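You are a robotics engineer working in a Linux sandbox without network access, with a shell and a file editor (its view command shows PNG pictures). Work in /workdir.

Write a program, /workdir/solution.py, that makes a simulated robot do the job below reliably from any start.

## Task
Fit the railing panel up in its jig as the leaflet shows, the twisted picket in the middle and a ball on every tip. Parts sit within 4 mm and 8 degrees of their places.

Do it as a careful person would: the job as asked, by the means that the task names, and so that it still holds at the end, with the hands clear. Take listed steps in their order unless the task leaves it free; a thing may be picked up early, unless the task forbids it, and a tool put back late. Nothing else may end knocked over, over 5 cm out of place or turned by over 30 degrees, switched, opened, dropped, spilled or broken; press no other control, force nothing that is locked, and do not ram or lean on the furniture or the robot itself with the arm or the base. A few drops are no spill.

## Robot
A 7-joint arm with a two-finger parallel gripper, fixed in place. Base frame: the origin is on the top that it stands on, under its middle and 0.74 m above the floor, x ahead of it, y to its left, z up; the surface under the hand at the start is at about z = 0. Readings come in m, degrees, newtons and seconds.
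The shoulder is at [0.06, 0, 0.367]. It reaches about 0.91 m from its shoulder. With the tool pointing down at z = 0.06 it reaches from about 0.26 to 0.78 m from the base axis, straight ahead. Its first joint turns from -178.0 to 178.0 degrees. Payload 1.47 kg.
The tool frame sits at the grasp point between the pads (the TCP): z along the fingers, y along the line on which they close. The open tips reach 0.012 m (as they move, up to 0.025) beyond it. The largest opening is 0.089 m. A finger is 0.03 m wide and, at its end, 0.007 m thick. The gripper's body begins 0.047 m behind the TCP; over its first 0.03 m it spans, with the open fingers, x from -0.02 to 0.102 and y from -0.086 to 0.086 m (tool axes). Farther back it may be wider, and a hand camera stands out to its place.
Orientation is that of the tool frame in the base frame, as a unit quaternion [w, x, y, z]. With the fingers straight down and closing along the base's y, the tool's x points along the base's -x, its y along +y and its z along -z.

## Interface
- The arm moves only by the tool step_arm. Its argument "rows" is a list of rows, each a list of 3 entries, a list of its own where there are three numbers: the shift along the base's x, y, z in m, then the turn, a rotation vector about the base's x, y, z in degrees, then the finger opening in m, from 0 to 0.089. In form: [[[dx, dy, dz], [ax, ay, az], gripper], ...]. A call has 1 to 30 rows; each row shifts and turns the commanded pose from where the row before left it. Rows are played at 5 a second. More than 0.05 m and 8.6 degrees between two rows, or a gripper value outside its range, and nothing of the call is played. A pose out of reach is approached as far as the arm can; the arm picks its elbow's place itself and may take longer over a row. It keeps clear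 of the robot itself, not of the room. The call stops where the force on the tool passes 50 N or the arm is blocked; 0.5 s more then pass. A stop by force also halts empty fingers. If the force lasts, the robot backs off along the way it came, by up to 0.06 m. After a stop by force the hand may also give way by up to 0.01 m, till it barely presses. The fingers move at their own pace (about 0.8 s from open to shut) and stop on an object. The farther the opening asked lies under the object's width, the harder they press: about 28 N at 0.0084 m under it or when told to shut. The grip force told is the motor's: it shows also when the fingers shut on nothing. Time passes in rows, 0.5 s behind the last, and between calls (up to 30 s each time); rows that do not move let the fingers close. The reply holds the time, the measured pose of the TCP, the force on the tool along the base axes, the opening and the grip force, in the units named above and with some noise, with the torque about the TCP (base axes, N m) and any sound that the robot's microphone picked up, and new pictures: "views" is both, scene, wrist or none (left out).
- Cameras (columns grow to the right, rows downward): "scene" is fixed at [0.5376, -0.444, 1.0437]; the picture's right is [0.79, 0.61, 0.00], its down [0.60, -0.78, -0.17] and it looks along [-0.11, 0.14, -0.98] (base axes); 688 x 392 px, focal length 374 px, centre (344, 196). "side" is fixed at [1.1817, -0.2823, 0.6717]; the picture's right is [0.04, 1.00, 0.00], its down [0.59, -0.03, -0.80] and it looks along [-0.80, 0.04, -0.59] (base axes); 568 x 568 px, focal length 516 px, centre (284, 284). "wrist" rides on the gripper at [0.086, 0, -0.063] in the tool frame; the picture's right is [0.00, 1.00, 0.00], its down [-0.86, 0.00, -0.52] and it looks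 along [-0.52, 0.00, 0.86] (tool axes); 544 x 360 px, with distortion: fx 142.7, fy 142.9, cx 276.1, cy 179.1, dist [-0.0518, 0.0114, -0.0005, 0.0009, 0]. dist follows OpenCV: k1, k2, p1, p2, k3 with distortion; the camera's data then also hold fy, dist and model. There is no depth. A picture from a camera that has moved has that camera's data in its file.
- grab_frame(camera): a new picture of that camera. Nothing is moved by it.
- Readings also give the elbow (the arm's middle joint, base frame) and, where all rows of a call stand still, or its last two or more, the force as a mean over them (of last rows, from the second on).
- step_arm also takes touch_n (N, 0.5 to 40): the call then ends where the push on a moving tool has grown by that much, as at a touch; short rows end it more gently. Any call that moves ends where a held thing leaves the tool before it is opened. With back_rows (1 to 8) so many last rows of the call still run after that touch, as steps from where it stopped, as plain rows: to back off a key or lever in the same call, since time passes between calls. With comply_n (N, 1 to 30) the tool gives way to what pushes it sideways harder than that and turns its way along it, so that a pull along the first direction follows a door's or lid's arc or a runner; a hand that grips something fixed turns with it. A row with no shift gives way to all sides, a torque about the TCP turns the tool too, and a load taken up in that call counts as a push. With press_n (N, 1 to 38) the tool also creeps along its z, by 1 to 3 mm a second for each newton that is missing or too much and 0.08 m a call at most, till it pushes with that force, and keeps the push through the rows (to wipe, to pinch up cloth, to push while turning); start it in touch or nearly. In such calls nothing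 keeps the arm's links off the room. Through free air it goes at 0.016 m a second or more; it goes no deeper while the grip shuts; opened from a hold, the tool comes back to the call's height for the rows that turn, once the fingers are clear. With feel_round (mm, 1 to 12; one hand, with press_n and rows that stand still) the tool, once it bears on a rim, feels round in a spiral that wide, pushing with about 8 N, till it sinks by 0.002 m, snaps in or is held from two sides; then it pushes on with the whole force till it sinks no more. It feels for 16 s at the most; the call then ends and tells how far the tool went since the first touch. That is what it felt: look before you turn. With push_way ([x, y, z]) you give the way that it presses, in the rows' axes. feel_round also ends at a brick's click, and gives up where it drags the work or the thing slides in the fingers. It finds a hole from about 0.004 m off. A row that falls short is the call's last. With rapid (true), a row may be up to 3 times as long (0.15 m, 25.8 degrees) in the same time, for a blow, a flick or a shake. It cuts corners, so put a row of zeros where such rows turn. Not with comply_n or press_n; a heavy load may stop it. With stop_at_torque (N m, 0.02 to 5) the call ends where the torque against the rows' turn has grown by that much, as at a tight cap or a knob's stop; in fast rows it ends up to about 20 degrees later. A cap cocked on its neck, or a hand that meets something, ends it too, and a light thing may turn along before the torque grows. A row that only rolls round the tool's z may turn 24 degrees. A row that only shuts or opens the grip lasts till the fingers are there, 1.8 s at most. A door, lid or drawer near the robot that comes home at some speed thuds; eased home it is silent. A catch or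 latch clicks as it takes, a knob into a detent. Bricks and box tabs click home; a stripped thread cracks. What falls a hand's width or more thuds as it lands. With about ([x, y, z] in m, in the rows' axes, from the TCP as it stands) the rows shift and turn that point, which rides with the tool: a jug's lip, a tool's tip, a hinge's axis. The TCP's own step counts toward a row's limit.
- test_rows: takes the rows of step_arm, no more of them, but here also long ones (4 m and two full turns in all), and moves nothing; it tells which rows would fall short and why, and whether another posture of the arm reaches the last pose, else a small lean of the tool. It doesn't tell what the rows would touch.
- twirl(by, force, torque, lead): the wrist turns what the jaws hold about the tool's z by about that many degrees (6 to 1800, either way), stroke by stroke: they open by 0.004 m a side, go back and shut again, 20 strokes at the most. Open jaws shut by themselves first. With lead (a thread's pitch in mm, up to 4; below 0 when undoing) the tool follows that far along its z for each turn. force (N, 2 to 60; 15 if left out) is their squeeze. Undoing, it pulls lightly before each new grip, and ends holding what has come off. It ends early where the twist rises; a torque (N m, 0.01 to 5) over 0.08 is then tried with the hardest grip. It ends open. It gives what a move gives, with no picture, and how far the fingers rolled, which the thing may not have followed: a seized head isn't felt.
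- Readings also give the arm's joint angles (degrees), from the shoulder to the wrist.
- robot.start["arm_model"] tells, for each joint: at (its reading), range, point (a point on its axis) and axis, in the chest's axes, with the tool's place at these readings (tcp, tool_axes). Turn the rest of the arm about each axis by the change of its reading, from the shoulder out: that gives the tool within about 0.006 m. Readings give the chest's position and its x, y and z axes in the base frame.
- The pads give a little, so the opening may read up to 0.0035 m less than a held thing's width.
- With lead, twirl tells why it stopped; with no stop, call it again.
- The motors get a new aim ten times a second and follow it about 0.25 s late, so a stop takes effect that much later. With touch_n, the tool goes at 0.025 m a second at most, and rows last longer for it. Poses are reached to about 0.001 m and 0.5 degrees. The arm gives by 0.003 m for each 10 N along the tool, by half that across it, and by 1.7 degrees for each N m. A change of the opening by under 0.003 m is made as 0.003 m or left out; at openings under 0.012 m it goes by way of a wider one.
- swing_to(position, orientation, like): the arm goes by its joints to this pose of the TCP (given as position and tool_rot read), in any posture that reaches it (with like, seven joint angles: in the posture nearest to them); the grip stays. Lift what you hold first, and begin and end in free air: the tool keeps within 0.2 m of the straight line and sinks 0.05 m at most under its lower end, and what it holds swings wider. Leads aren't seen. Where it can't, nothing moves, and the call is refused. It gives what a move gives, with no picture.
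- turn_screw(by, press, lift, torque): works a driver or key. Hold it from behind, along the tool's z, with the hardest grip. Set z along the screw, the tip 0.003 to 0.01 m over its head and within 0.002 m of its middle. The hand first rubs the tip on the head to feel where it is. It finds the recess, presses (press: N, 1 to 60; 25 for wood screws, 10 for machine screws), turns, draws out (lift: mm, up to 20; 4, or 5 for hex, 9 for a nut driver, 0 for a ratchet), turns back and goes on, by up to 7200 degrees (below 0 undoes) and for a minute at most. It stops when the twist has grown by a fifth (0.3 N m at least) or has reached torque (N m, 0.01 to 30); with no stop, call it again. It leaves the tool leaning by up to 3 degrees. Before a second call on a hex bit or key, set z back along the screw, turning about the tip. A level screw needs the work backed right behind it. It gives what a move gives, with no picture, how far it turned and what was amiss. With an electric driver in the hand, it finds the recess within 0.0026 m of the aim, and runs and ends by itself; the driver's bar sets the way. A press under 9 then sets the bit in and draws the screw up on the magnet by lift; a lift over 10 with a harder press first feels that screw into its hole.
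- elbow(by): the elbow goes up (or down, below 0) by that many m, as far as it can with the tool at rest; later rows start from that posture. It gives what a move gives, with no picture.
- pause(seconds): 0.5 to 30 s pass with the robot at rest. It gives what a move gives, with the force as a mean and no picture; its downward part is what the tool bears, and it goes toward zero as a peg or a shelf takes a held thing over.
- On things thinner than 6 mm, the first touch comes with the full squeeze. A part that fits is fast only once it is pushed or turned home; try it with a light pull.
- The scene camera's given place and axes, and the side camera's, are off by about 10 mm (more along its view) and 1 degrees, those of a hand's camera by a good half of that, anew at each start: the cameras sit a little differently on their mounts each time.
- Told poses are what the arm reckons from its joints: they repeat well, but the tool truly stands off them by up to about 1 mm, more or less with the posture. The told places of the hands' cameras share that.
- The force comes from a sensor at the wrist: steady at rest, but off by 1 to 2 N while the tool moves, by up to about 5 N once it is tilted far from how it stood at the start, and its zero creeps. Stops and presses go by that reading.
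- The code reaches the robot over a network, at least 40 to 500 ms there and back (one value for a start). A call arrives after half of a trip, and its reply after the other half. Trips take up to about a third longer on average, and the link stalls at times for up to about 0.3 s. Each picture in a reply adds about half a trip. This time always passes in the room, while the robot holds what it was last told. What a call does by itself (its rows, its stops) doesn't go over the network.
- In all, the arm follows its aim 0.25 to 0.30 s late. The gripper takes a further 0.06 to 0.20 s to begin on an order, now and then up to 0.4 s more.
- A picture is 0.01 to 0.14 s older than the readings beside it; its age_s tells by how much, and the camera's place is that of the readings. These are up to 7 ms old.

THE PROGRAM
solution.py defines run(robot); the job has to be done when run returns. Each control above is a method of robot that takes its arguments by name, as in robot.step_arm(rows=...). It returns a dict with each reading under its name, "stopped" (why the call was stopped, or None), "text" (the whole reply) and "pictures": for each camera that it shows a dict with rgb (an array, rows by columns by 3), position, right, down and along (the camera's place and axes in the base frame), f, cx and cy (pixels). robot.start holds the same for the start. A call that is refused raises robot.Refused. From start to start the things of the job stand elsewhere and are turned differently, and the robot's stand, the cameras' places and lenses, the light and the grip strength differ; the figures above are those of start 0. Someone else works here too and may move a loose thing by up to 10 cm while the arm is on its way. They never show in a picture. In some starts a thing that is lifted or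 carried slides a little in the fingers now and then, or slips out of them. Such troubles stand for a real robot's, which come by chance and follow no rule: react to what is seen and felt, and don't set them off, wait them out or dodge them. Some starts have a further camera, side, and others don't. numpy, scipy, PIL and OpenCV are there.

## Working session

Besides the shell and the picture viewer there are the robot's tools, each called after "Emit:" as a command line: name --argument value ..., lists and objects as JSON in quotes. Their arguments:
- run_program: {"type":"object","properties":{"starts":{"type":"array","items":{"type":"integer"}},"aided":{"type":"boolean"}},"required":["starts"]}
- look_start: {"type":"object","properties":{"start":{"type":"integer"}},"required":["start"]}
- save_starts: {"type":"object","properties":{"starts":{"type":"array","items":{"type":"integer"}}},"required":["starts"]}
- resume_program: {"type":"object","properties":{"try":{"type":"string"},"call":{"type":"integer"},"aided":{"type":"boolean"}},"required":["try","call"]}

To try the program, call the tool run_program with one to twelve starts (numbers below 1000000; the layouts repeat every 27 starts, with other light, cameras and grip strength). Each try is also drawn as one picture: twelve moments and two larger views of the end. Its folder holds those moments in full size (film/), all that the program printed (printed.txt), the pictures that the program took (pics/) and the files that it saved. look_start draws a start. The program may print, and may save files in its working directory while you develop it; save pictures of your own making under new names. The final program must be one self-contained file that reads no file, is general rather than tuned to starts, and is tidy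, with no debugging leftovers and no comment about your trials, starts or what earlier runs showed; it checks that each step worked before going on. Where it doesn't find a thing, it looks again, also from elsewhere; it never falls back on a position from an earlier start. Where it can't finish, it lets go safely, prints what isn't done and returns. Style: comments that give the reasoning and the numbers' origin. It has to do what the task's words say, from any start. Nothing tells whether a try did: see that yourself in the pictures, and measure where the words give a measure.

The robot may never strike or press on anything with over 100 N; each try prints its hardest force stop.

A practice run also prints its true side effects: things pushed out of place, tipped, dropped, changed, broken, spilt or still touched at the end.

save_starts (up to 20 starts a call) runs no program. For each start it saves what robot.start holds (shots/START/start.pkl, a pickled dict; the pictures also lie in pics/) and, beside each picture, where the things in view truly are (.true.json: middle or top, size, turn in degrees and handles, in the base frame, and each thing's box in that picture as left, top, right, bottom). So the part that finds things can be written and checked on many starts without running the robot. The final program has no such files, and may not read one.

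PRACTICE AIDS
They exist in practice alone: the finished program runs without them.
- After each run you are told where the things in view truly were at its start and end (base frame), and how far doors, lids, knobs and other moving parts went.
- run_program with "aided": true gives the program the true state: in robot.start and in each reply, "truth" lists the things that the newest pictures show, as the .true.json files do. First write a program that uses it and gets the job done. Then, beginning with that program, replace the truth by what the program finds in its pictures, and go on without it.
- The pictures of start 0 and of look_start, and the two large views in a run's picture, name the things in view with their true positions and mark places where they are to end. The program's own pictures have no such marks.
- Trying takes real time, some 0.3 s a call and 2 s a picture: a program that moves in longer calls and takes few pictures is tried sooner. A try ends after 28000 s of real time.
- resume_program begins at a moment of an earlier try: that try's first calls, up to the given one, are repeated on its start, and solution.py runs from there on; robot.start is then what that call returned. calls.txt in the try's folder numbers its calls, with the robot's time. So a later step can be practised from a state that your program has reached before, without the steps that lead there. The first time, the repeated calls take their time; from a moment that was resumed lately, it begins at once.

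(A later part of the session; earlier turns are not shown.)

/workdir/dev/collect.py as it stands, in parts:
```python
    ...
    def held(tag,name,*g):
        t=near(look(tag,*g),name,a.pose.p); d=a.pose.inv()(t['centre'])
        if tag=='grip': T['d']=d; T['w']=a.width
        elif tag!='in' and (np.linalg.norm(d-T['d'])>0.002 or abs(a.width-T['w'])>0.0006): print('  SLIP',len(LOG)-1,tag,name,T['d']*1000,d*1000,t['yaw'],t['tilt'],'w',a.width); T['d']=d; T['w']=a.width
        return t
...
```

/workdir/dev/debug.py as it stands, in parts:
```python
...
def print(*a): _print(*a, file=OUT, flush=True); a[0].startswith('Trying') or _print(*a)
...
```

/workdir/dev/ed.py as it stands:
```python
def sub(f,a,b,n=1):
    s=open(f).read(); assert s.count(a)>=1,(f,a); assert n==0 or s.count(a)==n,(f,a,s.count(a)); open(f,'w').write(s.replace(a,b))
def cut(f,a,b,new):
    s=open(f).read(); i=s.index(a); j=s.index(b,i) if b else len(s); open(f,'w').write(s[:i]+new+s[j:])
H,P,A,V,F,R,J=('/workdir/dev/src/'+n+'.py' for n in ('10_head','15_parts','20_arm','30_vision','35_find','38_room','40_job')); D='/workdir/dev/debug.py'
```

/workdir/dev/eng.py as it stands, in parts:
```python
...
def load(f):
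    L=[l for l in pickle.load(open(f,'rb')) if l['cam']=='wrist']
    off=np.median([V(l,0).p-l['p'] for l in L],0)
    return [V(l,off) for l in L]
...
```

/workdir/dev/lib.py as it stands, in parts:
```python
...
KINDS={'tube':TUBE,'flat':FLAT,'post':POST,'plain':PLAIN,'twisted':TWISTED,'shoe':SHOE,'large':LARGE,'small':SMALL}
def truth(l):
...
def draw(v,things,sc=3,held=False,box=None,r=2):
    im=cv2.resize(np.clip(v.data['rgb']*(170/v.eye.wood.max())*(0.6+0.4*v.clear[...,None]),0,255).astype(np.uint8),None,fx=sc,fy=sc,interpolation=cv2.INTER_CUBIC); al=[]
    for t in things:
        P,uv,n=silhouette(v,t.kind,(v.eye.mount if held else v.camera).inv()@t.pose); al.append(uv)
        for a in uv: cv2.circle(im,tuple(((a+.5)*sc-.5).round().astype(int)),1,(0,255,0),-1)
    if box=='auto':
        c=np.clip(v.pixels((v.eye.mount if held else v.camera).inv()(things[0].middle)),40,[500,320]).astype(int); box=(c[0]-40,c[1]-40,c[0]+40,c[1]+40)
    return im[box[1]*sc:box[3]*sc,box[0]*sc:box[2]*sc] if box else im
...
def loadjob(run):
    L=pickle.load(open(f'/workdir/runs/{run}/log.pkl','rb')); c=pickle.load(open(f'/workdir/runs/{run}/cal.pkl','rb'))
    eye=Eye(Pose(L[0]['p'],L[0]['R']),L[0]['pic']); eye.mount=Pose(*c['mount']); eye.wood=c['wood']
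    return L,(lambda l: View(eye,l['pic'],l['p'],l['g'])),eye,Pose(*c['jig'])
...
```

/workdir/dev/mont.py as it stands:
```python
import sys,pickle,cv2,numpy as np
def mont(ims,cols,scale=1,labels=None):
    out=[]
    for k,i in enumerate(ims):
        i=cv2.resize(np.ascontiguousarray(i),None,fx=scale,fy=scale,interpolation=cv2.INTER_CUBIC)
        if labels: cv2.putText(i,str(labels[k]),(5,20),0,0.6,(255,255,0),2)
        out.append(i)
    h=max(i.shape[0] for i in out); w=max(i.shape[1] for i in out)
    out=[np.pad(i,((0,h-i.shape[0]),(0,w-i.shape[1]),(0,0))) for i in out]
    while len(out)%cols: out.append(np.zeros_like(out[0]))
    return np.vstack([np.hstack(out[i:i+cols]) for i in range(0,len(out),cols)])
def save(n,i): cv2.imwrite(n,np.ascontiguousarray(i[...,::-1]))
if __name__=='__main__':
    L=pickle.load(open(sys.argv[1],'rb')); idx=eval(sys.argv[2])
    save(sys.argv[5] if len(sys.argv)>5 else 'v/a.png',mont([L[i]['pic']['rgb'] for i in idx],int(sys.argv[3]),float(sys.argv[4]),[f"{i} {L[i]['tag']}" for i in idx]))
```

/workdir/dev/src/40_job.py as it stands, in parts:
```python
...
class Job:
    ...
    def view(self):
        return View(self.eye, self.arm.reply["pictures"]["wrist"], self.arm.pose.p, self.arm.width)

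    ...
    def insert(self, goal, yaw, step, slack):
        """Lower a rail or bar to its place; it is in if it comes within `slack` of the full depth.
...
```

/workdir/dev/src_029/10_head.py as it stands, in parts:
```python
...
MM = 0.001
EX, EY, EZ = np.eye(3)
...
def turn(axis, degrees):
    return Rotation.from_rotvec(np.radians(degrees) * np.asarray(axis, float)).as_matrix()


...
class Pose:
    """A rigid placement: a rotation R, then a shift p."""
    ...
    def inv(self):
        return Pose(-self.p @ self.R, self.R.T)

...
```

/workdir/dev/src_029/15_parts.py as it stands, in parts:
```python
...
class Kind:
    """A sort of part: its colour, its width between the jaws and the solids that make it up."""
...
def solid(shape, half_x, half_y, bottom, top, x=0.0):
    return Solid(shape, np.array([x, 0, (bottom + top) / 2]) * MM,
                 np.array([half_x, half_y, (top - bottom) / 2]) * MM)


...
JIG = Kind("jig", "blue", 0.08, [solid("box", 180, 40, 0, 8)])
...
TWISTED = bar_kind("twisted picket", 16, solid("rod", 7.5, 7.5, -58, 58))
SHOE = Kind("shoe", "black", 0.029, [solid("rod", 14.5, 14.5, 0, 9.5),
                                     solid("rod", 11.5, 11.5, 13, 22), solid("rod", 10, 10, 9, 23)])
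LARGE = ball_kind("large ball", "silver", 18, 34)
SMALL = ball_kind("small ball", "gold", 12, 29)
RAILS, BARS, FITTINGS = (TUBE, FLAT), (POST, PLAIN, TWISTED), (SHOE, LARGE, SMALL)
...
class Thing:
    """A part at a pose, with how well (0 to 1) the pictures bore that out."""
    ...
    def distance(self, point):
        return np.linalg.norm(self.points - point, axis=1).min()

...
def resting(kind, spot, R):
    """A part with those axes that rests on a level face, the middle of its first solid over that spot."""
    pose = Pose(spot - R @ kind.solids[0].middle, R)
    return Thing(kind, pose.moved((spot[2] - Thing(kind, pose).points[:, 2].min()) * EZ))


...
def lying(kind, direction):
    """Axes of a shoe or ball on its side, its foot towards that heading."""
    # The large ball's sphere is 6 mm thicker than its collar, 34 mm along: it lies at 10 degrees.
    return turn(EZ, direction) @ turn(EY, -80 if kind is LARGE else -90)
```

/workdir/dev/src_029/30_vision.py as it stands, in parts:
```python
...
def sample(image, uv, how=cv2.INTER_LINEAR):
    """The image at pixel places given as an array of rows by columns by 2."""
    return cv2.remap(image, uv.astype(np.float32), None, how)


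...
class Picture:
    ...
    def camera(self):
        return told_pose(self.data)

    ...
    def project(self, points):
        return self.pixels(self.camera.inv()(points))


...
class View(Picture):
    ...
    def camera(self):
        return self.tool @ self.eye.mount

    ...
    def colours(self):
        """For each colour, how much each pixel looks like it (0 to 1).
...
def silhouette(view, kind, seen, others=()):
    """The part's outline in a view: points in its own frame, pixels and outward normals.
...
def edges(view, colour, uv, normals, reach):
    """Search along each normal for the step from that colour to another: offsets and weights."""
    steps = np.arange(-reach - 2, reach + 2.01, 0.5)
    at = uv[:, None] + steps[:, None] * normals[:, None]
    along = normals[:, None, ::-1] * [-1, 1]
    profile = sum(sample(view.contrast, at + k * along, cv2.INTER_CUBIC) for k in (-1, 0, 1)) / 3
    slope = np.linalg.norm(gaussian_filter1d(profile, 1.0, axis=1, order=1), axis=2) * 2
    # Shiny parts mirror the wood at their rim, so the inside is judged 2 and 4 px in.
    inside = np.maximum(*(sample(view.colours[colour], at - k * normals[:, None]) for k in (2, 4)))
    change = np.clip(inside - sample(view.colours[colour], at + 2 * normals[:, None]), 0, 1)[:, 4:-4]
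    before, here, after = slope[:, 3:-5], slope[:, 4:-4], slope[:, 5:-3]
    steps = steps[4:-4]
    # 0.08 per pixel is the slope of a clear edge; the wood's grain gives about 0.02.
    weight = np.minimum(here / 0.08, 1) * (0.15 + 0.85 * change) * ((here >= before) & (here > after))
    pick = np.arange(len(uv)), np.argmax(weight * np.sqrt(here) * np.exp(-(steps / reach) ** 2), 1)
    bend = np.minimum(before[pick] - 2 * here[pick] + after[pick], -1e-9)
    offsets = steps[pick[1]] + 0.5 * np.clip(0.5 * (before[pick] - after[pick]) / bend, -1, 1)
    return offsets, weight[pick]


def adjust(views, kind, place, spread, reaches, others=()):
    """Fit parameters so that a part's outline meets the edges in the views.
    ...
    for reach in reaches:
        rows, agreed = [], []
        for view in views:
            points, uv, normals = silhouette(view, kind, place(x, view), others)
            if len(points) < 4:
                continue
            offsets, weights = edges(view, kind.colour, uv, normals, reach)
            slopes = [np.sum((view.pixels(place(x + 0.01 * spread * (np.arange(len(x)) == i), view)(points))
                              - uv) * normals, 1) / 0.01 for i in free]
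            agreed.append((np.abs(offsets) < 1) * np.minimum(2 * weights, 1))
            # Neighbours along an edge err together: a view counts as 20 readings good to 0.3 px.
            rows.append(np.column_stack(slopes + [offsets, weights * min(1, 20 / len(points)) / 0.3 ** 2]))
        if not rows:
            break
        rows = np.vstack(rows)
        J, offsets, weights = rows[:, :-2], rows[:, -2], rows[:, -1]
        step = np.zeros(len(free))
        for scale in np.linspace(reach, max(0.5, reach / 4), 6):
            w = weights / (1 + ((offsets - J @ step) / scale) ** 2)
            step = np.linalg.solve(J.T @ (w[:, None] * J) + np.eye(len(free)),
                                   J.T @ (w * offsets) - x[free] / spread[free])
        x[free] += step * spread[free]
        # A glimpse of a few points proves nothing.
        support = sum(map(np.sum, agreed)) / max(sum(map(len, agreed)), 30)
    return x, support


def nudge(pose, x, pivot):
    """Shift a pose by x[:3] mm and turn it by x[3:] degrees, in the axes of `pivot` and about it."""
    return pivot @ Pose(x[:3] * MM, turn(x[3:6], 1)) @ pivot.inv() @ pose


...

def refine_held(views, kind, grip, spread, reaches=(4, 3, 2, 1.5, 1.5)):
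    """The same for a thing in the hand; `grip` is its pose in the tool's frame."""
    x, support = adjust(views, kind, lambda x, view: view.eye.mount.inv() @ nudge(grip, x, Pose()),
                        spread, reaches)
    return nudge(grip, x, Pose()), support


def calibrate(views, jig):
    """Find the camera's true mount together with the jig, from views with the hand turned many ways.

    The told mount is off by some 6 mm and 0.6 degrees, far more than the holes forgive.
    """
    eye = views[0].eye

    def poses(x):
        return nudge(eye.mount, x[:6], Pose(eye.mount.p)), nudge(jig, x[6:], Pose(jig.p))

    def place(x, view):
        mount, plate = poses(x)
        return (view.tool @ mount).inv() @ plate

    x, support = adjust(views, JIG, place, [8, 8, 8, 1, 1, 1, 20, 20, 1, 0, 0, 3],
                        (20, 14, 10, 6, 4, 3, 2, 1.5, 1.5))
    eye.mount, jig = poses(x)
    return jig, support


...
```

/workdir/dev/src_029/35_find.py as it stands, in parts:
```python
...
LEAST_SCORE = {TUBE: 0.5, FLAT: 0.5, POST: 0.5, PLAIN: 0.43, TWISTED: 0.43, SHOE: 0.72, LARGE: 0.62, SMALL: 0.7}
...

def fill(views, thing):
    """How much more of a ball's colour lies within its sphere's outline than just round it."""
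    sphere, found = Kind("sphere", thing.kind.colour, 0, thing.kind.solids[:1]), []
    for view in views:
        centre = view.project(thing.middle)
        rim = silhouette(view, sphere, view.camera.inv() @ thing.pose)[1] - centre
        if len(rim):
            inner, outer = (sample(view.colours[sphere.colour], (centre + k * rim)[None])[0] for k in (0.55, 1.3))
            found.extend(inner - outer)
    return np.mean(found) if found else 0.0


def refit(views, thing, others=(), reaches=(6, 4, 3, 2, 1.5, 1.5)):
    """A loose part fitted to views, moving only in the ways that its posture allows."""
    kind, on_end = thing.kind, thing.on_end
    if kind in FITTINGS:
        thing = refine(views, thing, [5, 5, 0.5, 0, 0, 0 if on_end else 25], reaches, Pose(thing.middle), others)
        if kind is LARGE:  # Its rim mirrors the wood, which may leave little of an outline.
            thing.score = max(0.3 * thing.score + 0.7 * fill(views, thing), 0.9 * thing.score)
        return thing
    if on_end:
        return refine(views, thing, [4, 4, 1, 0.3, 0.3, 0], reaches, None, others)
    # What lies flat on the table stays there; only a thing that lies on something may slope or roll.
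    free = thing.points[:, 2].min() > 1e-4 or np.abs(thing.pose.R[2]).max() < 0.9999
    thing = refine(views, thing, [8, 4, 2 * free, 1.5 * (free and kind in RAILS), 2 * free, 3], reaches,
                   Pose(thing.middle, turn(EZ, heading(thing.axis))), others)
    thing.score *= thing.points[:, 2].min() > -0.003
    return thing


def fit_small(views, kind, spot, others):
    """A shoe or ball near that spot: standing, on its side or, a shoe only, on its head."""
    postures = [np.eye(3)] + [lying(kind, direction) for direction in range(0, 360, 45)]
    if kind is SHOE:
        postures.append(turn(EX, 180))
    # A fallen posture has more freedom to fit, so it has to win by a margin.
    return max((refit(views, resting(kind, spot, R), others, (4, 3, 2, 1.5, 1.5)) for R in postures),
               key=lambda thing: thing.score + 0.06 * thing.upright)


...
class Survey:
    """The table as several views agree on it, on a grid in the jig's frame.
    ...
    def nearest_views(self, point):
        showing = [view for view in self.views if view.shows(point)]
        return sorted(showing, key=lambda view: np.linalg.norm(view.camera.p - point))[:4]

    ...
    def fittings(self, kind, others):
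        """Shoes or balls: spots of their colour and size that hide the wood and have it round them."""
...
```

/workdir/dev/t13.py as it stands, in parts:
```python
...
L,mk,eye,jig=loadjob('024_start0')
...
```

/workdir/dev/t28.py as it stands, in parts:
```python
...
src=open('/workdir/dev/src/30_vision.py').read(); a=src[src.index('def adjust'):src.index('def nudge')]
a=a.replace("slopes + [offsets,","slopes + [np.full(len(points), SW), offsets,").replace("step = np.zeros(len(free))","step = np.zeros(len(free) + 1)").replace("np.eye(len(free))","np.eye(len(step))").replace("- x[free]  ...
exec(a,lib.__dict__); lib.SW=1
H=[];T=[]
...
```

```bash
cd /workdir && cat > dev/e2.py <<'E'
import sys; sys.path.insert(0,'/workdir/dev')
from ed import *
sub(P,'''[solid("rod", 14.5, 14.5, 0, 9.5),
                                     solid("rod", 11.5, 11.5, 13, 22), solid("rod", 10, 10, 9, 23)])''','''[solid("rod", 14.5, 14.5, 1, 9.5),
                                     solid("rod", 11.5, 11.5, 13, 21), solid("rod", 10, 10, 0, 23)])''')
sub(V,'''                              - uv) * normals, 1) / 0.01 for i in free]
''','''                              - uv) * normals, 1) / 0.01 for i in free]
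            # A last unknown: blur shrinks a small round thing by up to a pixel, which would read as distance.
            slopes.append(np.full(len(points), float(kind in FITTINGS)))
''')
sub(V,'''        step = np.zeros(len(free))
''','''        step, so_far = np.zeros(len(free) + 1), np.append(x[free] / spread[free], 0)
''')
sub(V,'''            step = np.linalg.solve(J.T @ (w[:, None] * J) + np.eye(len(free)),
                                   J.T @ (w * offsets) - x[free] / spread[free])
        x[free] += step * spread[free]
''','''            step = np.linalg.solve(J.T @ (w[:, None] * J) + np.eye(len(step)), J.T @ (w * offsets) - so_far)
        x[free] += step[:-1] * spread[free]
''')
cut(V,'def refine_held','def calibrate','''def refine_held(view, held, spread):
    """The same for a thing in the hand, its pose in the tool's frame. It moves in its own axes, about the TCP."""
    pivot = Pose(R=held.pose.R)
    x, support = adjust([view], held.kind, lambda x, view: view.eye.mount.inv() @ nudge(held.pose, x, pivot),
                        spread, (4, 3, 2, 1.5, 1.5))
    return Thing(held.kind, nudge(held.pose, x, pivot), support)


''')
E
python3 dev/e2.py; cat > dev/t29.py <<'E'
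# fittings in all logged look-rounds: python3 dev/t29.py kind [verbose]
from lib import *
import os,lib
from multiprocessing import Pool
K=KINDS[sys.argv[1]]; V=len(sys.argv)>2
def centre(t): return t.pose([0,0,{SHOE:.0115,LARGE:.026,SMALL:.0205}.get(t.kind,0)])
def groups(run):
    L=pickle.load(open(f'/workdir/runs/{run}/log.pkl','rb')); i=0; old=None
    while i+8<=len(L):
        if all(l['tag']=='look_round' and l['truth'] for l in L[i:i+8]) and L[i+7]['p'][2]<L[i]['p'][2]-.01:
            key=sorted({(tuple(t['centre']),t['tilt']) for l in L[i:i+8] for t in l['truth'] if sys.argv[1] in t['name'] and t['centre'][2]<.06 and t['centre'][2]>-.01})
            if key and (key!=old or (i//8)%3==0): yield run,i
            old=key; i+=8
        else: i+=1
def one(a):
    run,i=a; L,mk,eye,jig=loadjob(run); S=Survey([mk(l) for l in L[i:i+8]],jig); seen={}
    for l in L[i:i+8]: seen.update({(t.t['name'],tuple(t.t['centre'])):t for t in truth(l)})
    others=[Thing(JIG,jig)]+[t for t in seen.values() if (t.kind not in FITTINGS and (t.t['tilt']<6) or t.t['centre'][2]>.06)]
    ts=[t for t in seen.values() if t.kind is K and -.01<t.t['centre'][2]<.06 and np.hypot(*t.pose.p[:2])<.9]
    found=S.fittings(K,others); out=[]; st=[]
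    for t in ts:
        c=np.array(t.t['centre']); near=[f for f in found if np.linalg.norm(centre(f)-c)<.02]; up=t.t['tilt']<20
        f=max(near,key=lambda f:f.score) if near else None
        e=np.linalg.norm(centre(f)-c)*1000 if f else 99; ok=f and f.score>LEAST_SCORE[K] and f.upright==up and e<4.5; st.append((bool(ok),up,f.score if f else 0))
        if V or not ok: out.append('%s v%d %s tilt %d -> %s'%(run,i,c*1000,t.t['tilt'],'%.2f up=%d e%.1f'%(f.score,f.upright,e) if f else 'NONE'))
    false=[f for f in found if all(np.linalg.norm(centre(f)-t.t['centre'])>.03 for t in ts)]
    for f in false:
        if f.score>LEAST_SCORE[K]-.06: out.append('%s v%d FALSE %s %.2f up=%d'%(run,i,f.middle*1000,f.score,f.upright))
    return out,st
if __name__=='__main__':
    G=[g for run in sorted(os.listdir('/workdir/runs')) if run>='022' and os.path.exists(f'/workdir/runs/{run}/cal.pkl') for g in groups(run)]
    cv2.setNumThreads(1); R=Pool(os.cpu_count()).map(one,G,1)
    for o,_ in R:
        for l in o: print(l)
    st=np.array([s for _,x in R for s in x]); print(len(G),'rounds; standing ok %d/%d, fallen ok %d/%d'%(st[st[:,1]==1,0].sum(),(st[:,1]==1).sum(),st[st[:,1]==0,0].sum(),(st[:,1]==0).sum()))
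E
nproc; export OMP_NUM_THREADS=1; time python3 dev/t29.py large
```

```text
2
028_start3 v45 FALSE [ 526.1 -214.    17.8] 0.59 up=0
029_start0 v33 [ 605. -421.   26.] tilt 0 -> NONE
029_start23 v76 [ 569. -121.   17.] tilt 79 -> 0.57 up=0 e7.1
029_start23 v89 [ 569. -121.   17.] tilt 79 -> 0.57 up=0 e3.7
029_start23 v97 [ 569. -121.   17.] tilt 79 -> 0.60 up=0 e3.5
029_start23 v131 [ 592. -112.   17.] tilt 79 -> 0.57 up=1 e14.0
029_start3 v50 FALSE [ 305.9 -464.2   18.7] 0.57 up=0
32 rounds; standing ok 40/41, fallen ok 9/13
real	0m55.256s
user	1m46.041s
sys	0m1.586s
```

```bash
cd /workdir && export OMP_NUM_THREADS=1; python3 dev/t29.py large v | cut -c1-90; for r in 029_start10 029_start23; do python3 dev/t17.py $r 6 | tail -4 | cut -c1-330; done
```

```text
028_start0 v6 [ 668. -294.   26.] tilt 0 -> 0.86 up=1 e0.6
028_start0 v6 [ 605. -421.   26.] tilt 0 -> 0.87 up=1 e0.5
028_start0 v114 [ 531. -365.   26.] tilt 0 -> 0.86 up=1 e1.2
028_start0 v114 [ 605. -421.   26.] tilt 0 -> 0.84 up=1 e0.6
028_start0 v125 [ 531. -365.   26.] tilt 0 -> 0.86 up=1 e0.4
028_start0 v125 [ 605. -421.   26.] tilt 0 -> 0.87 up=1 e0.5
028_start0 v143 [ 605. -421.   26.] tilt 0 -> 0.86 up=1 e0.8
028_start0 v165 [ 582. -436.   17.] tilt 79 -> 0.68 up=0 e1.8
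028_start0 v175 [ 585. -443.   17.] tilt 79 -> 0.71 up=0 e1.3
028_start0 v188 [ 539. -363.   17.] tilt 80 -> 0.73 up=0 e2.0
028_start0 v196 [ 539. -363.   17.] tilt 80 -> 0.67 up=0 e1.7
028_start3 v6 [ 674. -305.   26.] tilt 0 -> 0.83 up=1 e1.2
028_start3 v6 [ 747. -302.   26.] tilt 0 -> 0.81 up=1 e1.2
028_start3 v45 [ 674. -305.   26.] tilt 0 -> 0.83 up=1 e0.7
028_start3 v45 [ 529. -364.   26.] tilt 0 -> 0.84 up=1 e0.9
028_start3 v45 FALSE [ 526.1 -214.    17.8] 0.59 up=0
028_start3 v77 [ 674. -305.   26.] tilt 0 -> 0.84 up=1 e0.5
028_start3 v77 [ 529. -364.   26.] tilt 0 -> 0.83 up=1 e0.7
028_start3 v96 [ 674. -305.   26.] tilt 0 -> 0.87 up=1 e1.1
028_start3 v96 [ 529. -364.   26.] tilt 0 -> 0.87 up=1 e1.2
028_start3 v120 [ 674. -305.   26.] tilt 0 -> 0.85 up=1 e0.9
028_start3 v120 [ 529. -364.   26.] tilt 0 -> 0.87 up=1 e0.8
028_start3 v144 [ 674. -305.   26.] tilt 0 -> 0.85 up=1 e1.1
028_start3 v144 [ 529. -364.   26.] tilt 0 -> 0.86 up=1 e1.2
028_start3 v168 [ 674. -305.   26.] tilt 0 -> 0.87 up=1 e0.8
028_start3 v168 [ 529. -364.   26.] tilt 0 -> 0.86 up=1 e1.2
029_start0 v6 [ 668. -294.   26.] tilt 0 -> 0.87 up=1 e0.6
029_start0 v6 [ 605. -421.   26.] tilt 0 -> 0.84 up=1 e0.4
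029_start0 v33 [ 530. -164.   26.] tilt 0 -> 0.84 up=1 e0.9
029_start0 v33 [ 605. -421.   26.] tilt 0 -> NONE
029_start10 v6 [ 678. -294.   26.] tilt 0 -> 0.87 up=1 e1.7
029_start10 v6 [ 761. -315.   26.] tilt 0 -> 0.79 up=1 e2.8
029_start10 v55 [ 678. -294.   26.] tilt 0 -> 0.83 up=1 e1.2
029_start10 v55 [ 511. -165.   17.] tilt 80 -> 0.68 up=0 e2.9
029_start10 v83 [ 678. -294.   26.] tilt 0 -> 0.84 up=1 e1.8
029_start10 v83 [ 483. -169.   17.] tilt 80 -> 0.68 up=0 e3.4
029_start10 v94 [ 678. -294.   26.] tilt 0 -> 0.82 up=1 e0.7
029_start10 v94 [ 483. -167.   17.] tilt 80 -> 0.68 up=0 e3.2
029_start23 v6 [ 671. -311.   26.] tilt 0 -> 0.82 up=1 e1.1
029_start23 v6 [ 780. -294.   26.] tilt 0 -> 0.76 up=1 e0.5
029_start23 v76 [ 671. -311.   26.] tilt 0 -> 0.79 up=1 e1.0
029_start23 v76 [ 569. -121.   17.] tilt 79 -> 0.57 up=0 e7.1
029_start23 v89 [ 569. -121.   17.] tilt 79 -> 0.57 up=0 e3.7
029_start23 v97 [ 569. -121.   17.] tilt 79 -> 0.60 up=0 e3.5
029_start23 v120 [ 597. -104.   17.] tilt 79 -> 0.67 up=0 e2.9
029_start23 v131 [ 592. -112.   17.] tilt 79 -> 0.57 up=1 e14.0
029_start23 v147 [ 592. -112.   17.] tilt 79 -> 0.66 up=0 e1.2
029_start3 v6 [ 674. -305.   26.] tilt 0 -> 0.85 up=1 e0.5
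029_start3 v6 [ 747. -302.   26.] tilt 0 -> 0.82 up=1 e0.8
029_start3 v50 [ 674. -305.   26.] tilt 0 -> 0.81 up=1 e1.3
029_start3 v50 [ 531. -166.   26.] tilt 0 -> 0.80 up=1 e0.9
029_start3 v50 FALSE [ 305.9 -464.2   18.7] 0.57 up=0
029_start3 v79 [ 674. -305.   26.] tilt 0 -> 0.86 up=1 e0.7
029_start3 v79 [ 531. -166.   26.] tilt 0 -> 0.82 up=1 e1.2
029_start3 v100 [ 674. -305.   26.] tilt 0 -> 0.87 up=1 e0.3
029_start3 v100 [ 531. -166.   26.] tilt 0 -> 0.80 up=1 e0.8
32 rounds; standing ok 40/41, fallen ok 9/13
  cand: end p[ 169 -324   97] 0.89; plain[ 170 -273   95] 0.86; end p[ 169 -373   97] 0.84; plain[ 170 -223   95] 0.73; plain[ 170 -174   95] 0.69; plain[ 171 -320   98] 0.41; end p[ 175 -218   95] 0.41
  cand: flat [ 470 -423   16] 0.78; flat [ 470 -423   16] 0.78; tube [ 426 -346   10] 0.76; tube [ 426 -346   10] 0.76; flat [ 426 -346   16] 0.62; flat [ 426 -346   16] 0.61; tube [ 470 -421   10] 0.55
  cand: small[ 653 -213   28] 1.00; small[ 677 -137   28] 0.97; shoe[ 671 -384    4] 0.97; shoe[ 741 -401    4] 0.94; small[ 751 -178   28] 0.94; large[ 677 -294   33] 0.87; large[ 758 -315   33] 0.79
17s new: end p[ 169 -324   97] 0.89; plain[ 170 -273   95] 0.86; end p[ 169 -373   97] 0.84; plain[ 170 -223   95] 0.73; plain[ 170 -174   95] 0.69; flat [ 470 -423   16] 0.78; tube [ 426 -346   10] 0.76; small[ 653 -213   28] 1.00; small[ 677 -137   28] 0.97; shoe[ 671 -384    4] 0.97; shoe[ 741 -401    4] 0.94; small[ 751 -178
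  cand: end p[ 170 -325   99] 0.86; plain[ 169 -273   95] 0.86; end p[ 169 -374   98] 0.84; end p[ 169 -324   97] 0.80; plain[ 170 -173   95] 0.64; plain[ 169 -223   95] 0.57; plain[ 181 -325   95] 0.45
  cand: flat [ 517 -424   19] 0.67; flat [ 518 -424   18] 0.67; tube [ 467 -341   10] 0.64; tube [ 467 -341   10] 0.64; tube [ 518 -423   15](z0.00 h1) 0.57; tube [ 518 -423   15](z0.00 h1) 0.57; flat [ 467 -340   17] 0.54
  cand: small[ 636 -200   30] 0.94; small[ 724 -224   31] 0.94; shoe[ 656 -364    6] 0.87; shoe[ 772 -363    6] 0.86; small[ 837 -216   12](z0.00 h-28) 0.85; large[ 671 -310   35] 0.82; large[ 780 -294   34] 0.76
17s new: end p[ 170 -325   99] 0.86; plain[ 169 -273   95] 0.86; end p[ 169 -374   98] 0.84; plain[ 170 -173   95] 0.64; plain[ 169 -223   95] 0.57; flat [ 517 -424   19] 0.67; tube [ 467 -341   10] 0.64; small[ 636 -200   30] 0.94; small[ 724 -224   31] 0.94; shoe[ 656 -364    6] 0.87; shoe[ 772 -363    6] 0.86; small[ 837 -216
```

```bash
cd /workdir && for r in 029_start10 029_start23; do echo $r; grep -n "ROUND\|UNSEEN\|large" runs/$r/dbg.txt | head -14 | cut -c1-620; done; grep -A8 "FETCH.*large.*76[0-9]\|FETCH.*large.*75[0-9]\|FETCH.*large\[ 7[78]" runs/029_start10/dbg.txt runs/029_start23/dbg.txt | cut -c1-170
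```

```text
029_start10
2:[c33 v13] ROUND 19s kept 0 of 0; missing 0; end p[ 169 -324  97] 0.89; plain[ 170 -273  95] 0.87; end p[ 169 -374  97] 0.85; plain[ 170 -223  95] 0.74; plain[ 170 -174  95] 0.70; flat [ 470 -423  16] 0.78; tube [ 427 -347  10] 0.76; small[ 653 -214  28] 1.00; small[ 751 -178  28] 1.00; small[ 678 -137  28] 0.98; shoe[ 672 -384  3] 0.97; shoe[ 741 -402  3] 0.94; large[ 677 -295  33] 0.88; large[ 768 -316  17](z0.17 h88) 0.69
3:[c33 v13]    UNSEEN large ball finial [0.761, -0.315, 0.026] -19.0 0
12:[c54 v18] FETCH t=130 large[ 768 -316  17](z0.17 h88) 0.69 cost 41 [ 768 -316   28] y118 l28
18:[c67 v21] LAID 0s large[ 489 -164  17](z0.17 h30) 1.00
19:[c68 v21] FETCH t=156 large[ 489 -164  17](z0.17 h30) 1.00 cost 12 [ 488 -165   26] y30 l55
25:[c82 v24] LAID 0s large[ 509 -164  33] 1.00
77:[c226 v62] ROUND 6s kept 6 of 7; missing 0; shoe[ 499 -338  3] 0.97; large[ 502 -169  17](z0.17 h-159) 0.68
104:[c297 v77] FETCH t=607 large[ 502 -169  17](z0.17 h-159) 0.68 cost 4 [ 502 -169   23] y201 l0
110:[c311 v80] LAID 0s large[ 489 -164  17](z0.17 h30) 1.00
111:[c312 v80] FETCH t=637 large[ 489 -164  17](z0.17 h30) 1.00 cost 12 [ 488 -165   26] y30 l55
114:Trying again: the fingers met something beside the large ball
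115:[c340 v90] ROUND 5s kept 4 of 4; missing 0; large[ 489 -166  18](z0.17 h41) 0.65
116:[c341 v90] FETCH t=691 large[ 489 -166  18](z0.17 h41) 0.65 cost 6 [ 489 -166   24] y221 l0
122:[c356 v93] LAID 0s large[ 489 -164  17](z0.17 h30) 1.00
029_start23
2:[c29 v13] ROUND 19s kept 0 of 0; missing 0; end p[ 171 -325  99] 0.87; plain[ 169 -273  95] 0.85; end p[ 169 -374  98] 0.80; plain[ 169 -223  96] 0.63; plain[ 166 -171  99] 0.54; flat [ 517 -423  17] 0.78; tube [ 466 -340  10] 0.70; small[ 635 -200  29] 1.00; small[ 722 -224  29] 0.99; small[ 836 -216  12](z0.00 h-28) 0.97; shoe[ 655 -364  4] 0.93; shoe[ 770 -363  4] 0.86; large[ 670 -311  34] 0.83; large[ 787 -296  18](z0.17 h84) 0.67
3:[c29 v13]    UNSEEN plain picket [0.17, -0.174, 0.094] 0.0 0
4:[c29 v13]    UNSEEN large ball finial [0.78, -0.294, 0.026] -22.0 0
13:[c49 v18] FETCH t=136 large[ 787 -296  18](z0.17 h84) 0.67 cost 49 [ 787 -295   29] y114 l35
19:[c66 v21] LAID 0s large[ 590 -144  18](z0.17 h120) 1.00
20:[c67 v21] FETCH t=170 large[ 590 -144  18](z0.17 h120) 1.00 cost 0 [ 590 -145   27] y120 l55
26:[c85 v24] LAID 0s large[ 570 -124  34] 1.00
124:[c371 v73] FETCH t=830 large[ 570 -124  34] 1.00 cost 0 [ 570 -124   34] y168 l0
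127:Trying again: the fingers met something beside the large ball
128:[c390 v83] ROUND 5s kept 4 of 4; missing 1; 
129:[c390 v83]    UNSEEN large ball finial [0.569, -0.121, 0.017] -15.0 79
130:[c391 v83] FETCH t=879 large[ 670 -311  34] 0.88 cost 0 [ 670 -311   34] y155 l0
137:[c417 v88]    inplace 0.70 large ball [ 0.4  1.1 -0.8]
138:[c431 v96] ROUND 4s kept 3 of 3; missing 1; 
runs/029_start10/dbg.txt:[c54 v18] FETCH t=130 large[ 768 -316  17](z0.17 h88) 0.69 cost 41 [ 768 -316   28] y118 l28
runs/029_start10/dbg.txt-[c56 v19]    track 0.66  d [-4.1 -0.4  0. ] err[  3.2  -9.8 -10.2] tilt 0
runs/029_start10/dbg.txt-[c57 v20]    track 0.69  d [-2.2  2.3 -0. ] err[  1.5  -7.5 -10.2] tilt 0
runs/029_start10/dbg.txt-[c59 v21]    track 0.46  d [-0.4  1.6  0. ] err[  1.2  -5.9 -10.2] tilt 0
runs/029_start10/dbg.txt-[c60 v21]    width 35.1
runs/029_start10/dbg.txt-[c65 v21]    set_down  dz 1.2 [ 490 -164   29] y30 l30
runs/029_start10/dbg.txt-[c67 v21] LAID 0s large[ 489 -164  17](z0.17 h30) 1.00
runs/029_start10/dbg.txt-[c68 v21] FETCH t=156 large[ 489 -164  17](z0.17 h30) 1.00 cost 12 [ 488 -165   26] y30 l55
runs/029_start10/dbg.txt-[c71 v22]    track 0.81  d [-5.7 -3.1  0.2] err[-14.1  -7.6 -10.1] tilt 0
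--
runs/029_start23/dbg.txt:[c49 v18] FETCH t=136 large[ 787 -296  18](z0.17 h84) 0.67 cost 49 [ 787 -295   29] y114 l35
runs/029_start23/dbg.txt-[c51 v19]    track 0.80  d [-6.7 -2.1 -0.1] err[  1.6 -11.9  -9.3] tilt 0
runs/029_start23/dbg.txt-[c52 v20]    track 0.76  d [ 0.1  3.4 -0. ] err[ 1.1 -8.5 -9.3] tilt 0
runs/029_start23/dbg.txt-[c57 v21]    track 0.49  d [-0.4  0.5 -0. ] err[ 1.1 -8.  -9.3] tilt 0
runs/029_start23/dbg.txt-[c58 v21]    width 35.2
runs/029_start23/dbg.txt-[c64 v21]    set_down  dz -0.0 [ 589 -143   29] y120 l37
runs/029_start23/dbg.txt-[c66 v21] LAID 0s large[ 590 -144  18](z0.17 h120) 1.00
runs/029_start23/dbg.txt-[c67 v21] FETCH t=170 large[ 590 -144  18](z0.17 h120) 1.00 cost 0 [ 590 -145   27] y120 l55
runs/029_start23/dbg.txt-[c69 v22]    track 0.64  d [ 2.5 -4.4  0. ] err[  6.6 -11.2  -9.1] tilt 0
```

```bash
cd /workdir && cat > dev/t30.py <<'E'
from lib import *
rows=[]
for run,i,c,cl in (('029_start23',76,[.569,-.121,.018],(73,74,75)),('029_start23',131,[.592,-.112,.018],(128,129,130)),('029_start10',6,[.761,-.315,.03],(19,20,21)),('028_start0',165,[.582,-.436,.018],(173,174,175)),('029_start0',33,[.605,-.421,.03],(19,20,21))):
    L,mk,eye,jig=loadjob(run); S=Survey([mk(l) for l in L[i:i+8]],jig); c=np.array(c); vs=S.nearest_views(c); vs+=[vs[-1]]*(4-len(vs)); vs+=[mk(L[k]) for k in cl]; a=[];b=[]
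    for v in vs:
        u=v.project(c); r=int(max(16,.045*143/np.linalg.norm(v.camera.p-c)))
        cr=lambda im:cv2.resize(cv2.getRectSubPix(im,(2*r,2*r),tuple(map(float,u))),(128,128),interpolation=cv2.INTER_CUBIC)
        a+=[cr(np.clip(v.data['rgb']*(150/eye.wood.max()),0,255).astype(np.uint8)),np.dstack([cr((v.colours['silver']*255).astype(np.uint8))]*3)]
    rows.append(np.hstack(a))
cv2.imwrite('/workdir/dev/o.png',np.vstack(rows)[...,::-1])
E
python3 dev/t30.py
```

```text
(no output)
```

View /workdir/dev/o.png

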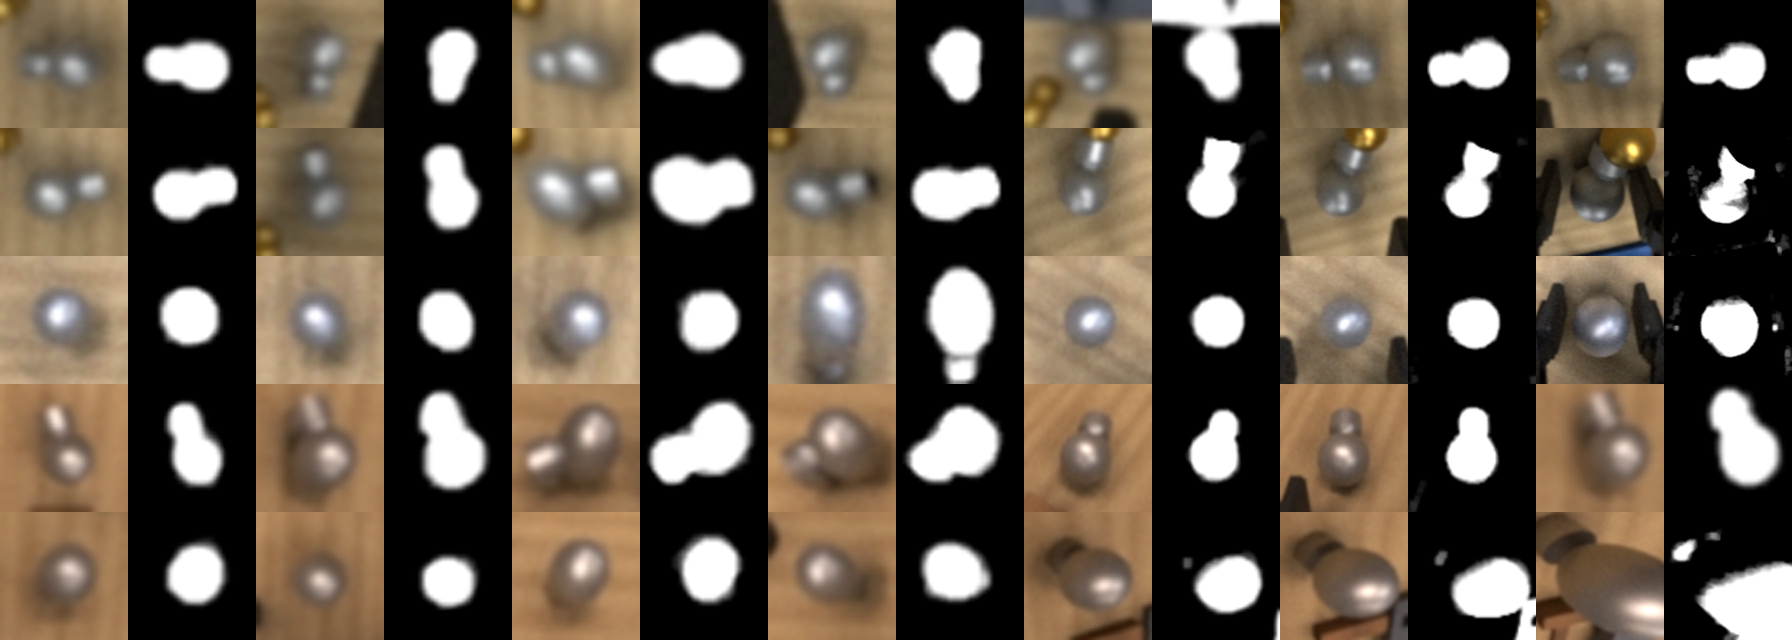

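```bash
cd /workdir && cat > dev/e3.py <<'E'
import sys; sys.path.insert(0,'/workdir/dev')
from ed import *
sub(V,'''    profile = sum(sample(view.contrast, at + k * along, cv2.INTER_CUBIC) for k in (-1, 0, 1)) / 3
''','''    # Silver is about as bright as the wood, so there the step in colour counts as well.
    image = np.dstack([view.contrast, 0.25 * view.colours[colour]]) if colour == "silver" else view.contrast
    profile = sum(sample(image, at + k * along, cv2.INTER_CUBIC) for k in (-1, 0, 1)) / 3
''')
cut(F,'def fill(','def refit(','''def fill(views, thing):
    """How much more of a ball's colour lies 7 mm within its outline than 5 mm outside it."""
    # The collar of a standing ball mirrors the wood and is left out.
    kind, found = Kind("ball", thing.kind.colour, 0, thing.kind.solids[:1 if thing.upright else 2]), []
    for view in views:
        _, uv, normals = silhouette(view, kind, view.camera.inv() @ thing.pose)
        if len(uv):
            mm = normals * MM * view.data["f"] / np.linalg.norm(view.camera.p - thing.middle)
            inner, outer = (sample(view.colours[kind.colour], (uv + k * mm)[None])[0] for k in (-7, 5))
            found.extend(inner - outer)
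    return np.mean(found) if found else 0.0


''')
cut(F,'''    postures = [np.eye(3)] + [lying''','''    # A fallen posture has more''','''    guesses = [resting(kind, spot + shift, np.eye(3)) for shift in 0.007 * np.array([0 * EX, EX, -EX, EY, -EY])]
    guesses += [resting(kind, spot, lying(kind, direction)) for direction in range(0, 360, 45)]
    if kind is SHOE:
        guesses.append(resting(kind, spot, turn(EX, 180)))
''')
sub(F,"refit(views, resting(kind, spot, R), others, (4, 3, 2, 1.5, 1.5)) for R in postures)","refit(views, guess, others, (4, 3, 2, 1.5, 1.5)) for guess in guesses)")
E
python3 dev/e3.py; export OMP_NUM_THREADS=1; python3 dev/t29.py large v | awk '!/tilt 0 -> 0.[89]/' | cut -c1-90
```

```text
028_start0 v165 [ 582. -436.   17.] tilt 79 -> 0.68 up=0 e2.0
028_start0 v175 [ 585. -443.   17.] tilt 79 -> 0.68 up=0 e1.4
028_start0 v188 [ 539. -363.   17.] tilt 80 -> 0.74 up=0 e2.6
028_start0 v196 [ 539. -363.   17.] tilt 80 -> 0.76 up=0 e1.0
029_start0 v33 [ 605. -421.   26.] tilt 0 -> NONE
029_start0 v33 FALSE [  37.  -337.5   18.4] 0.58 up=0
029_start10 v55 [ 511. -165.   17.] tilt 80 -> 0.78 up=0 e1.8
029_start10 v83 [ 483. -169.   17.] tilt 80 -> 0.78 up=0 e2.6
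029_start10 v94 [ 483. -167.   17.] tilt 80 -> 0.78 up=0 e2.6
029_start23 v6 [ 780. -294.   26.] tilt 0 -> 0.79 up=1 e1.8
029_start23 v76 [ 569. -121.   17.] tilt 79 -> 0.79 up=0 e1.3
029_start23 v89 [ 569. -121.   17.] tilt 79 -> 0.83 up=0 e1.7
029_start23 v97 [ 569. -121.   17.] tilt 79 -> 0.85 up=0 e2.0
029_start23 v120 [ 597. -104.   17.] tilt 79 -> 0.81 up=0 e1.9
029_start23 v131 [ 592. -112.   17.] tilt 79 -> 0.66 up=1 e8.5
029_start23 v147 [ 592. -112.   17.] tilt 79 -> 0.67 up=1 e8.2
32 rounds; standing ok 40/41, fallen ok 11/13
```

```bash
cd /workdir && cat > dev/t31.py <<'E'
from lib import *
ims=[]
for run,i,c in (('029_start23',131,[.592,-.112,0]),('029_start23',147,[.592,-.112,0]),('028_start0',165,[.582,-.436,0]),('029_start0',33,[.605,-.421,0])):
    L,mk,eye,jig=loadjob(run); S=Survey([mk(l) for l in L[i:i+8]],jig); c=np.array(c); 
    fs=S.fittings(LARGE,[Thing(JIG,jig)]); print([(np.round(f.middle*1000),round(f.score,2)) for f in fs])
    f=min(fs,key=lambda f:np.linalg.norm(f.middle-c)); vs=S.nearest_views(c); row=[]
    ts=[refit(vs,resting(LARGE,c,R),(),(4,3,2,1.5,1.5)) for R in [np.eye(3)]+[lying(LARGE,d) for d in range(0,360,45)]]
    print(run,i,['%.2f/%.2f'%(t.score,fill(vs,t)) for t in ts])
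    ims.append(np.hstack([draw(v,[t],sc=3,box='auto') for t in (ts[0],max(ts[1:],key=lambda t:t.score)) for v in vs]))
cv2.imwrite('/workdir/dev/o.png',np.vstack(ims)[...,::-1])
E
python3 dev/t31.py
```

```text
[(array([ 591., -111.,   33.]), np.float32(0.66)), (array([ 596., -290.,   26.]), np.float32(0.34)), (array([ 255., -296.,   43.]), np.float32(0.29)), (array([ 525., -263.,   42.]), np.float32(0.29))]
029_start23 131 ['0.66/0.77', '0.31/0.30', '0.36/0.35', '0.57/0.59', '0.35/0.37', '0.34/0.33', '0.39/0.38', '0.67/0.71', '0.68/0.72']
[(array([ 591., -112.,   33.]), np.float32(0.67)), (array([ 604., -231.,   43.]), np.float32(0.25)), (array([ 598., -289.,   27.]), np.float32(0.3)), (array([ 255., -294.,   43.]), np.float32(0.22))]
029_start23 147 ['0.67/0.76', '0.32/0.32', '0.35/0.36', '0.53/0.56', '0.34/0.36', '0.32/0.30', '0.41/0.41', '0.70/0.73', '0.71/0.74']
[(array([ 576., -439.,   18.]), np.float32(0.68)), (array([ 606., -233.,   41.]), np.float32(0.29)), (array([ 597., -288.,   25.]), np.float32(0.31)), (array([ 257., -296.,   42.]), np.float32(0.19))]
028_start0 165 ['0.45/0.54', '0.68/0.77', '0.61/0.67', '0.29/0.31', '0.32/0.33', '0.32/0.33', '0.32/0.33', '0.32/0.36', '0.32/0.32']
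[(array([ 259., -456.,   34.]), np.float32(0.53)), (array([ 530., -164.,   35.]), np.float32(0.86)), (array([ 125., -331.,   35.]), np.float32(0.47)), (array([ 529., -479.,   35.]), np.float32(0.37)), (array([ 428., -466.,   35.]), np.float32(0.39)), (array([ 258., -297.,   43.]), np.float32(0.3)), (array([ 601., -293.,   43.]), np.float32(0.27)), (array([ 325., -267.,   43.]), np.float32(0.51))]
029_start0 33 ['0.86/0.99', '0.28/0.28', '0.22/0.22', '0.22/0.21', '0.25/0.26', '0.32/0.32', '0.28/0.27', '0.23/0.23', '0.28/0.29']
```

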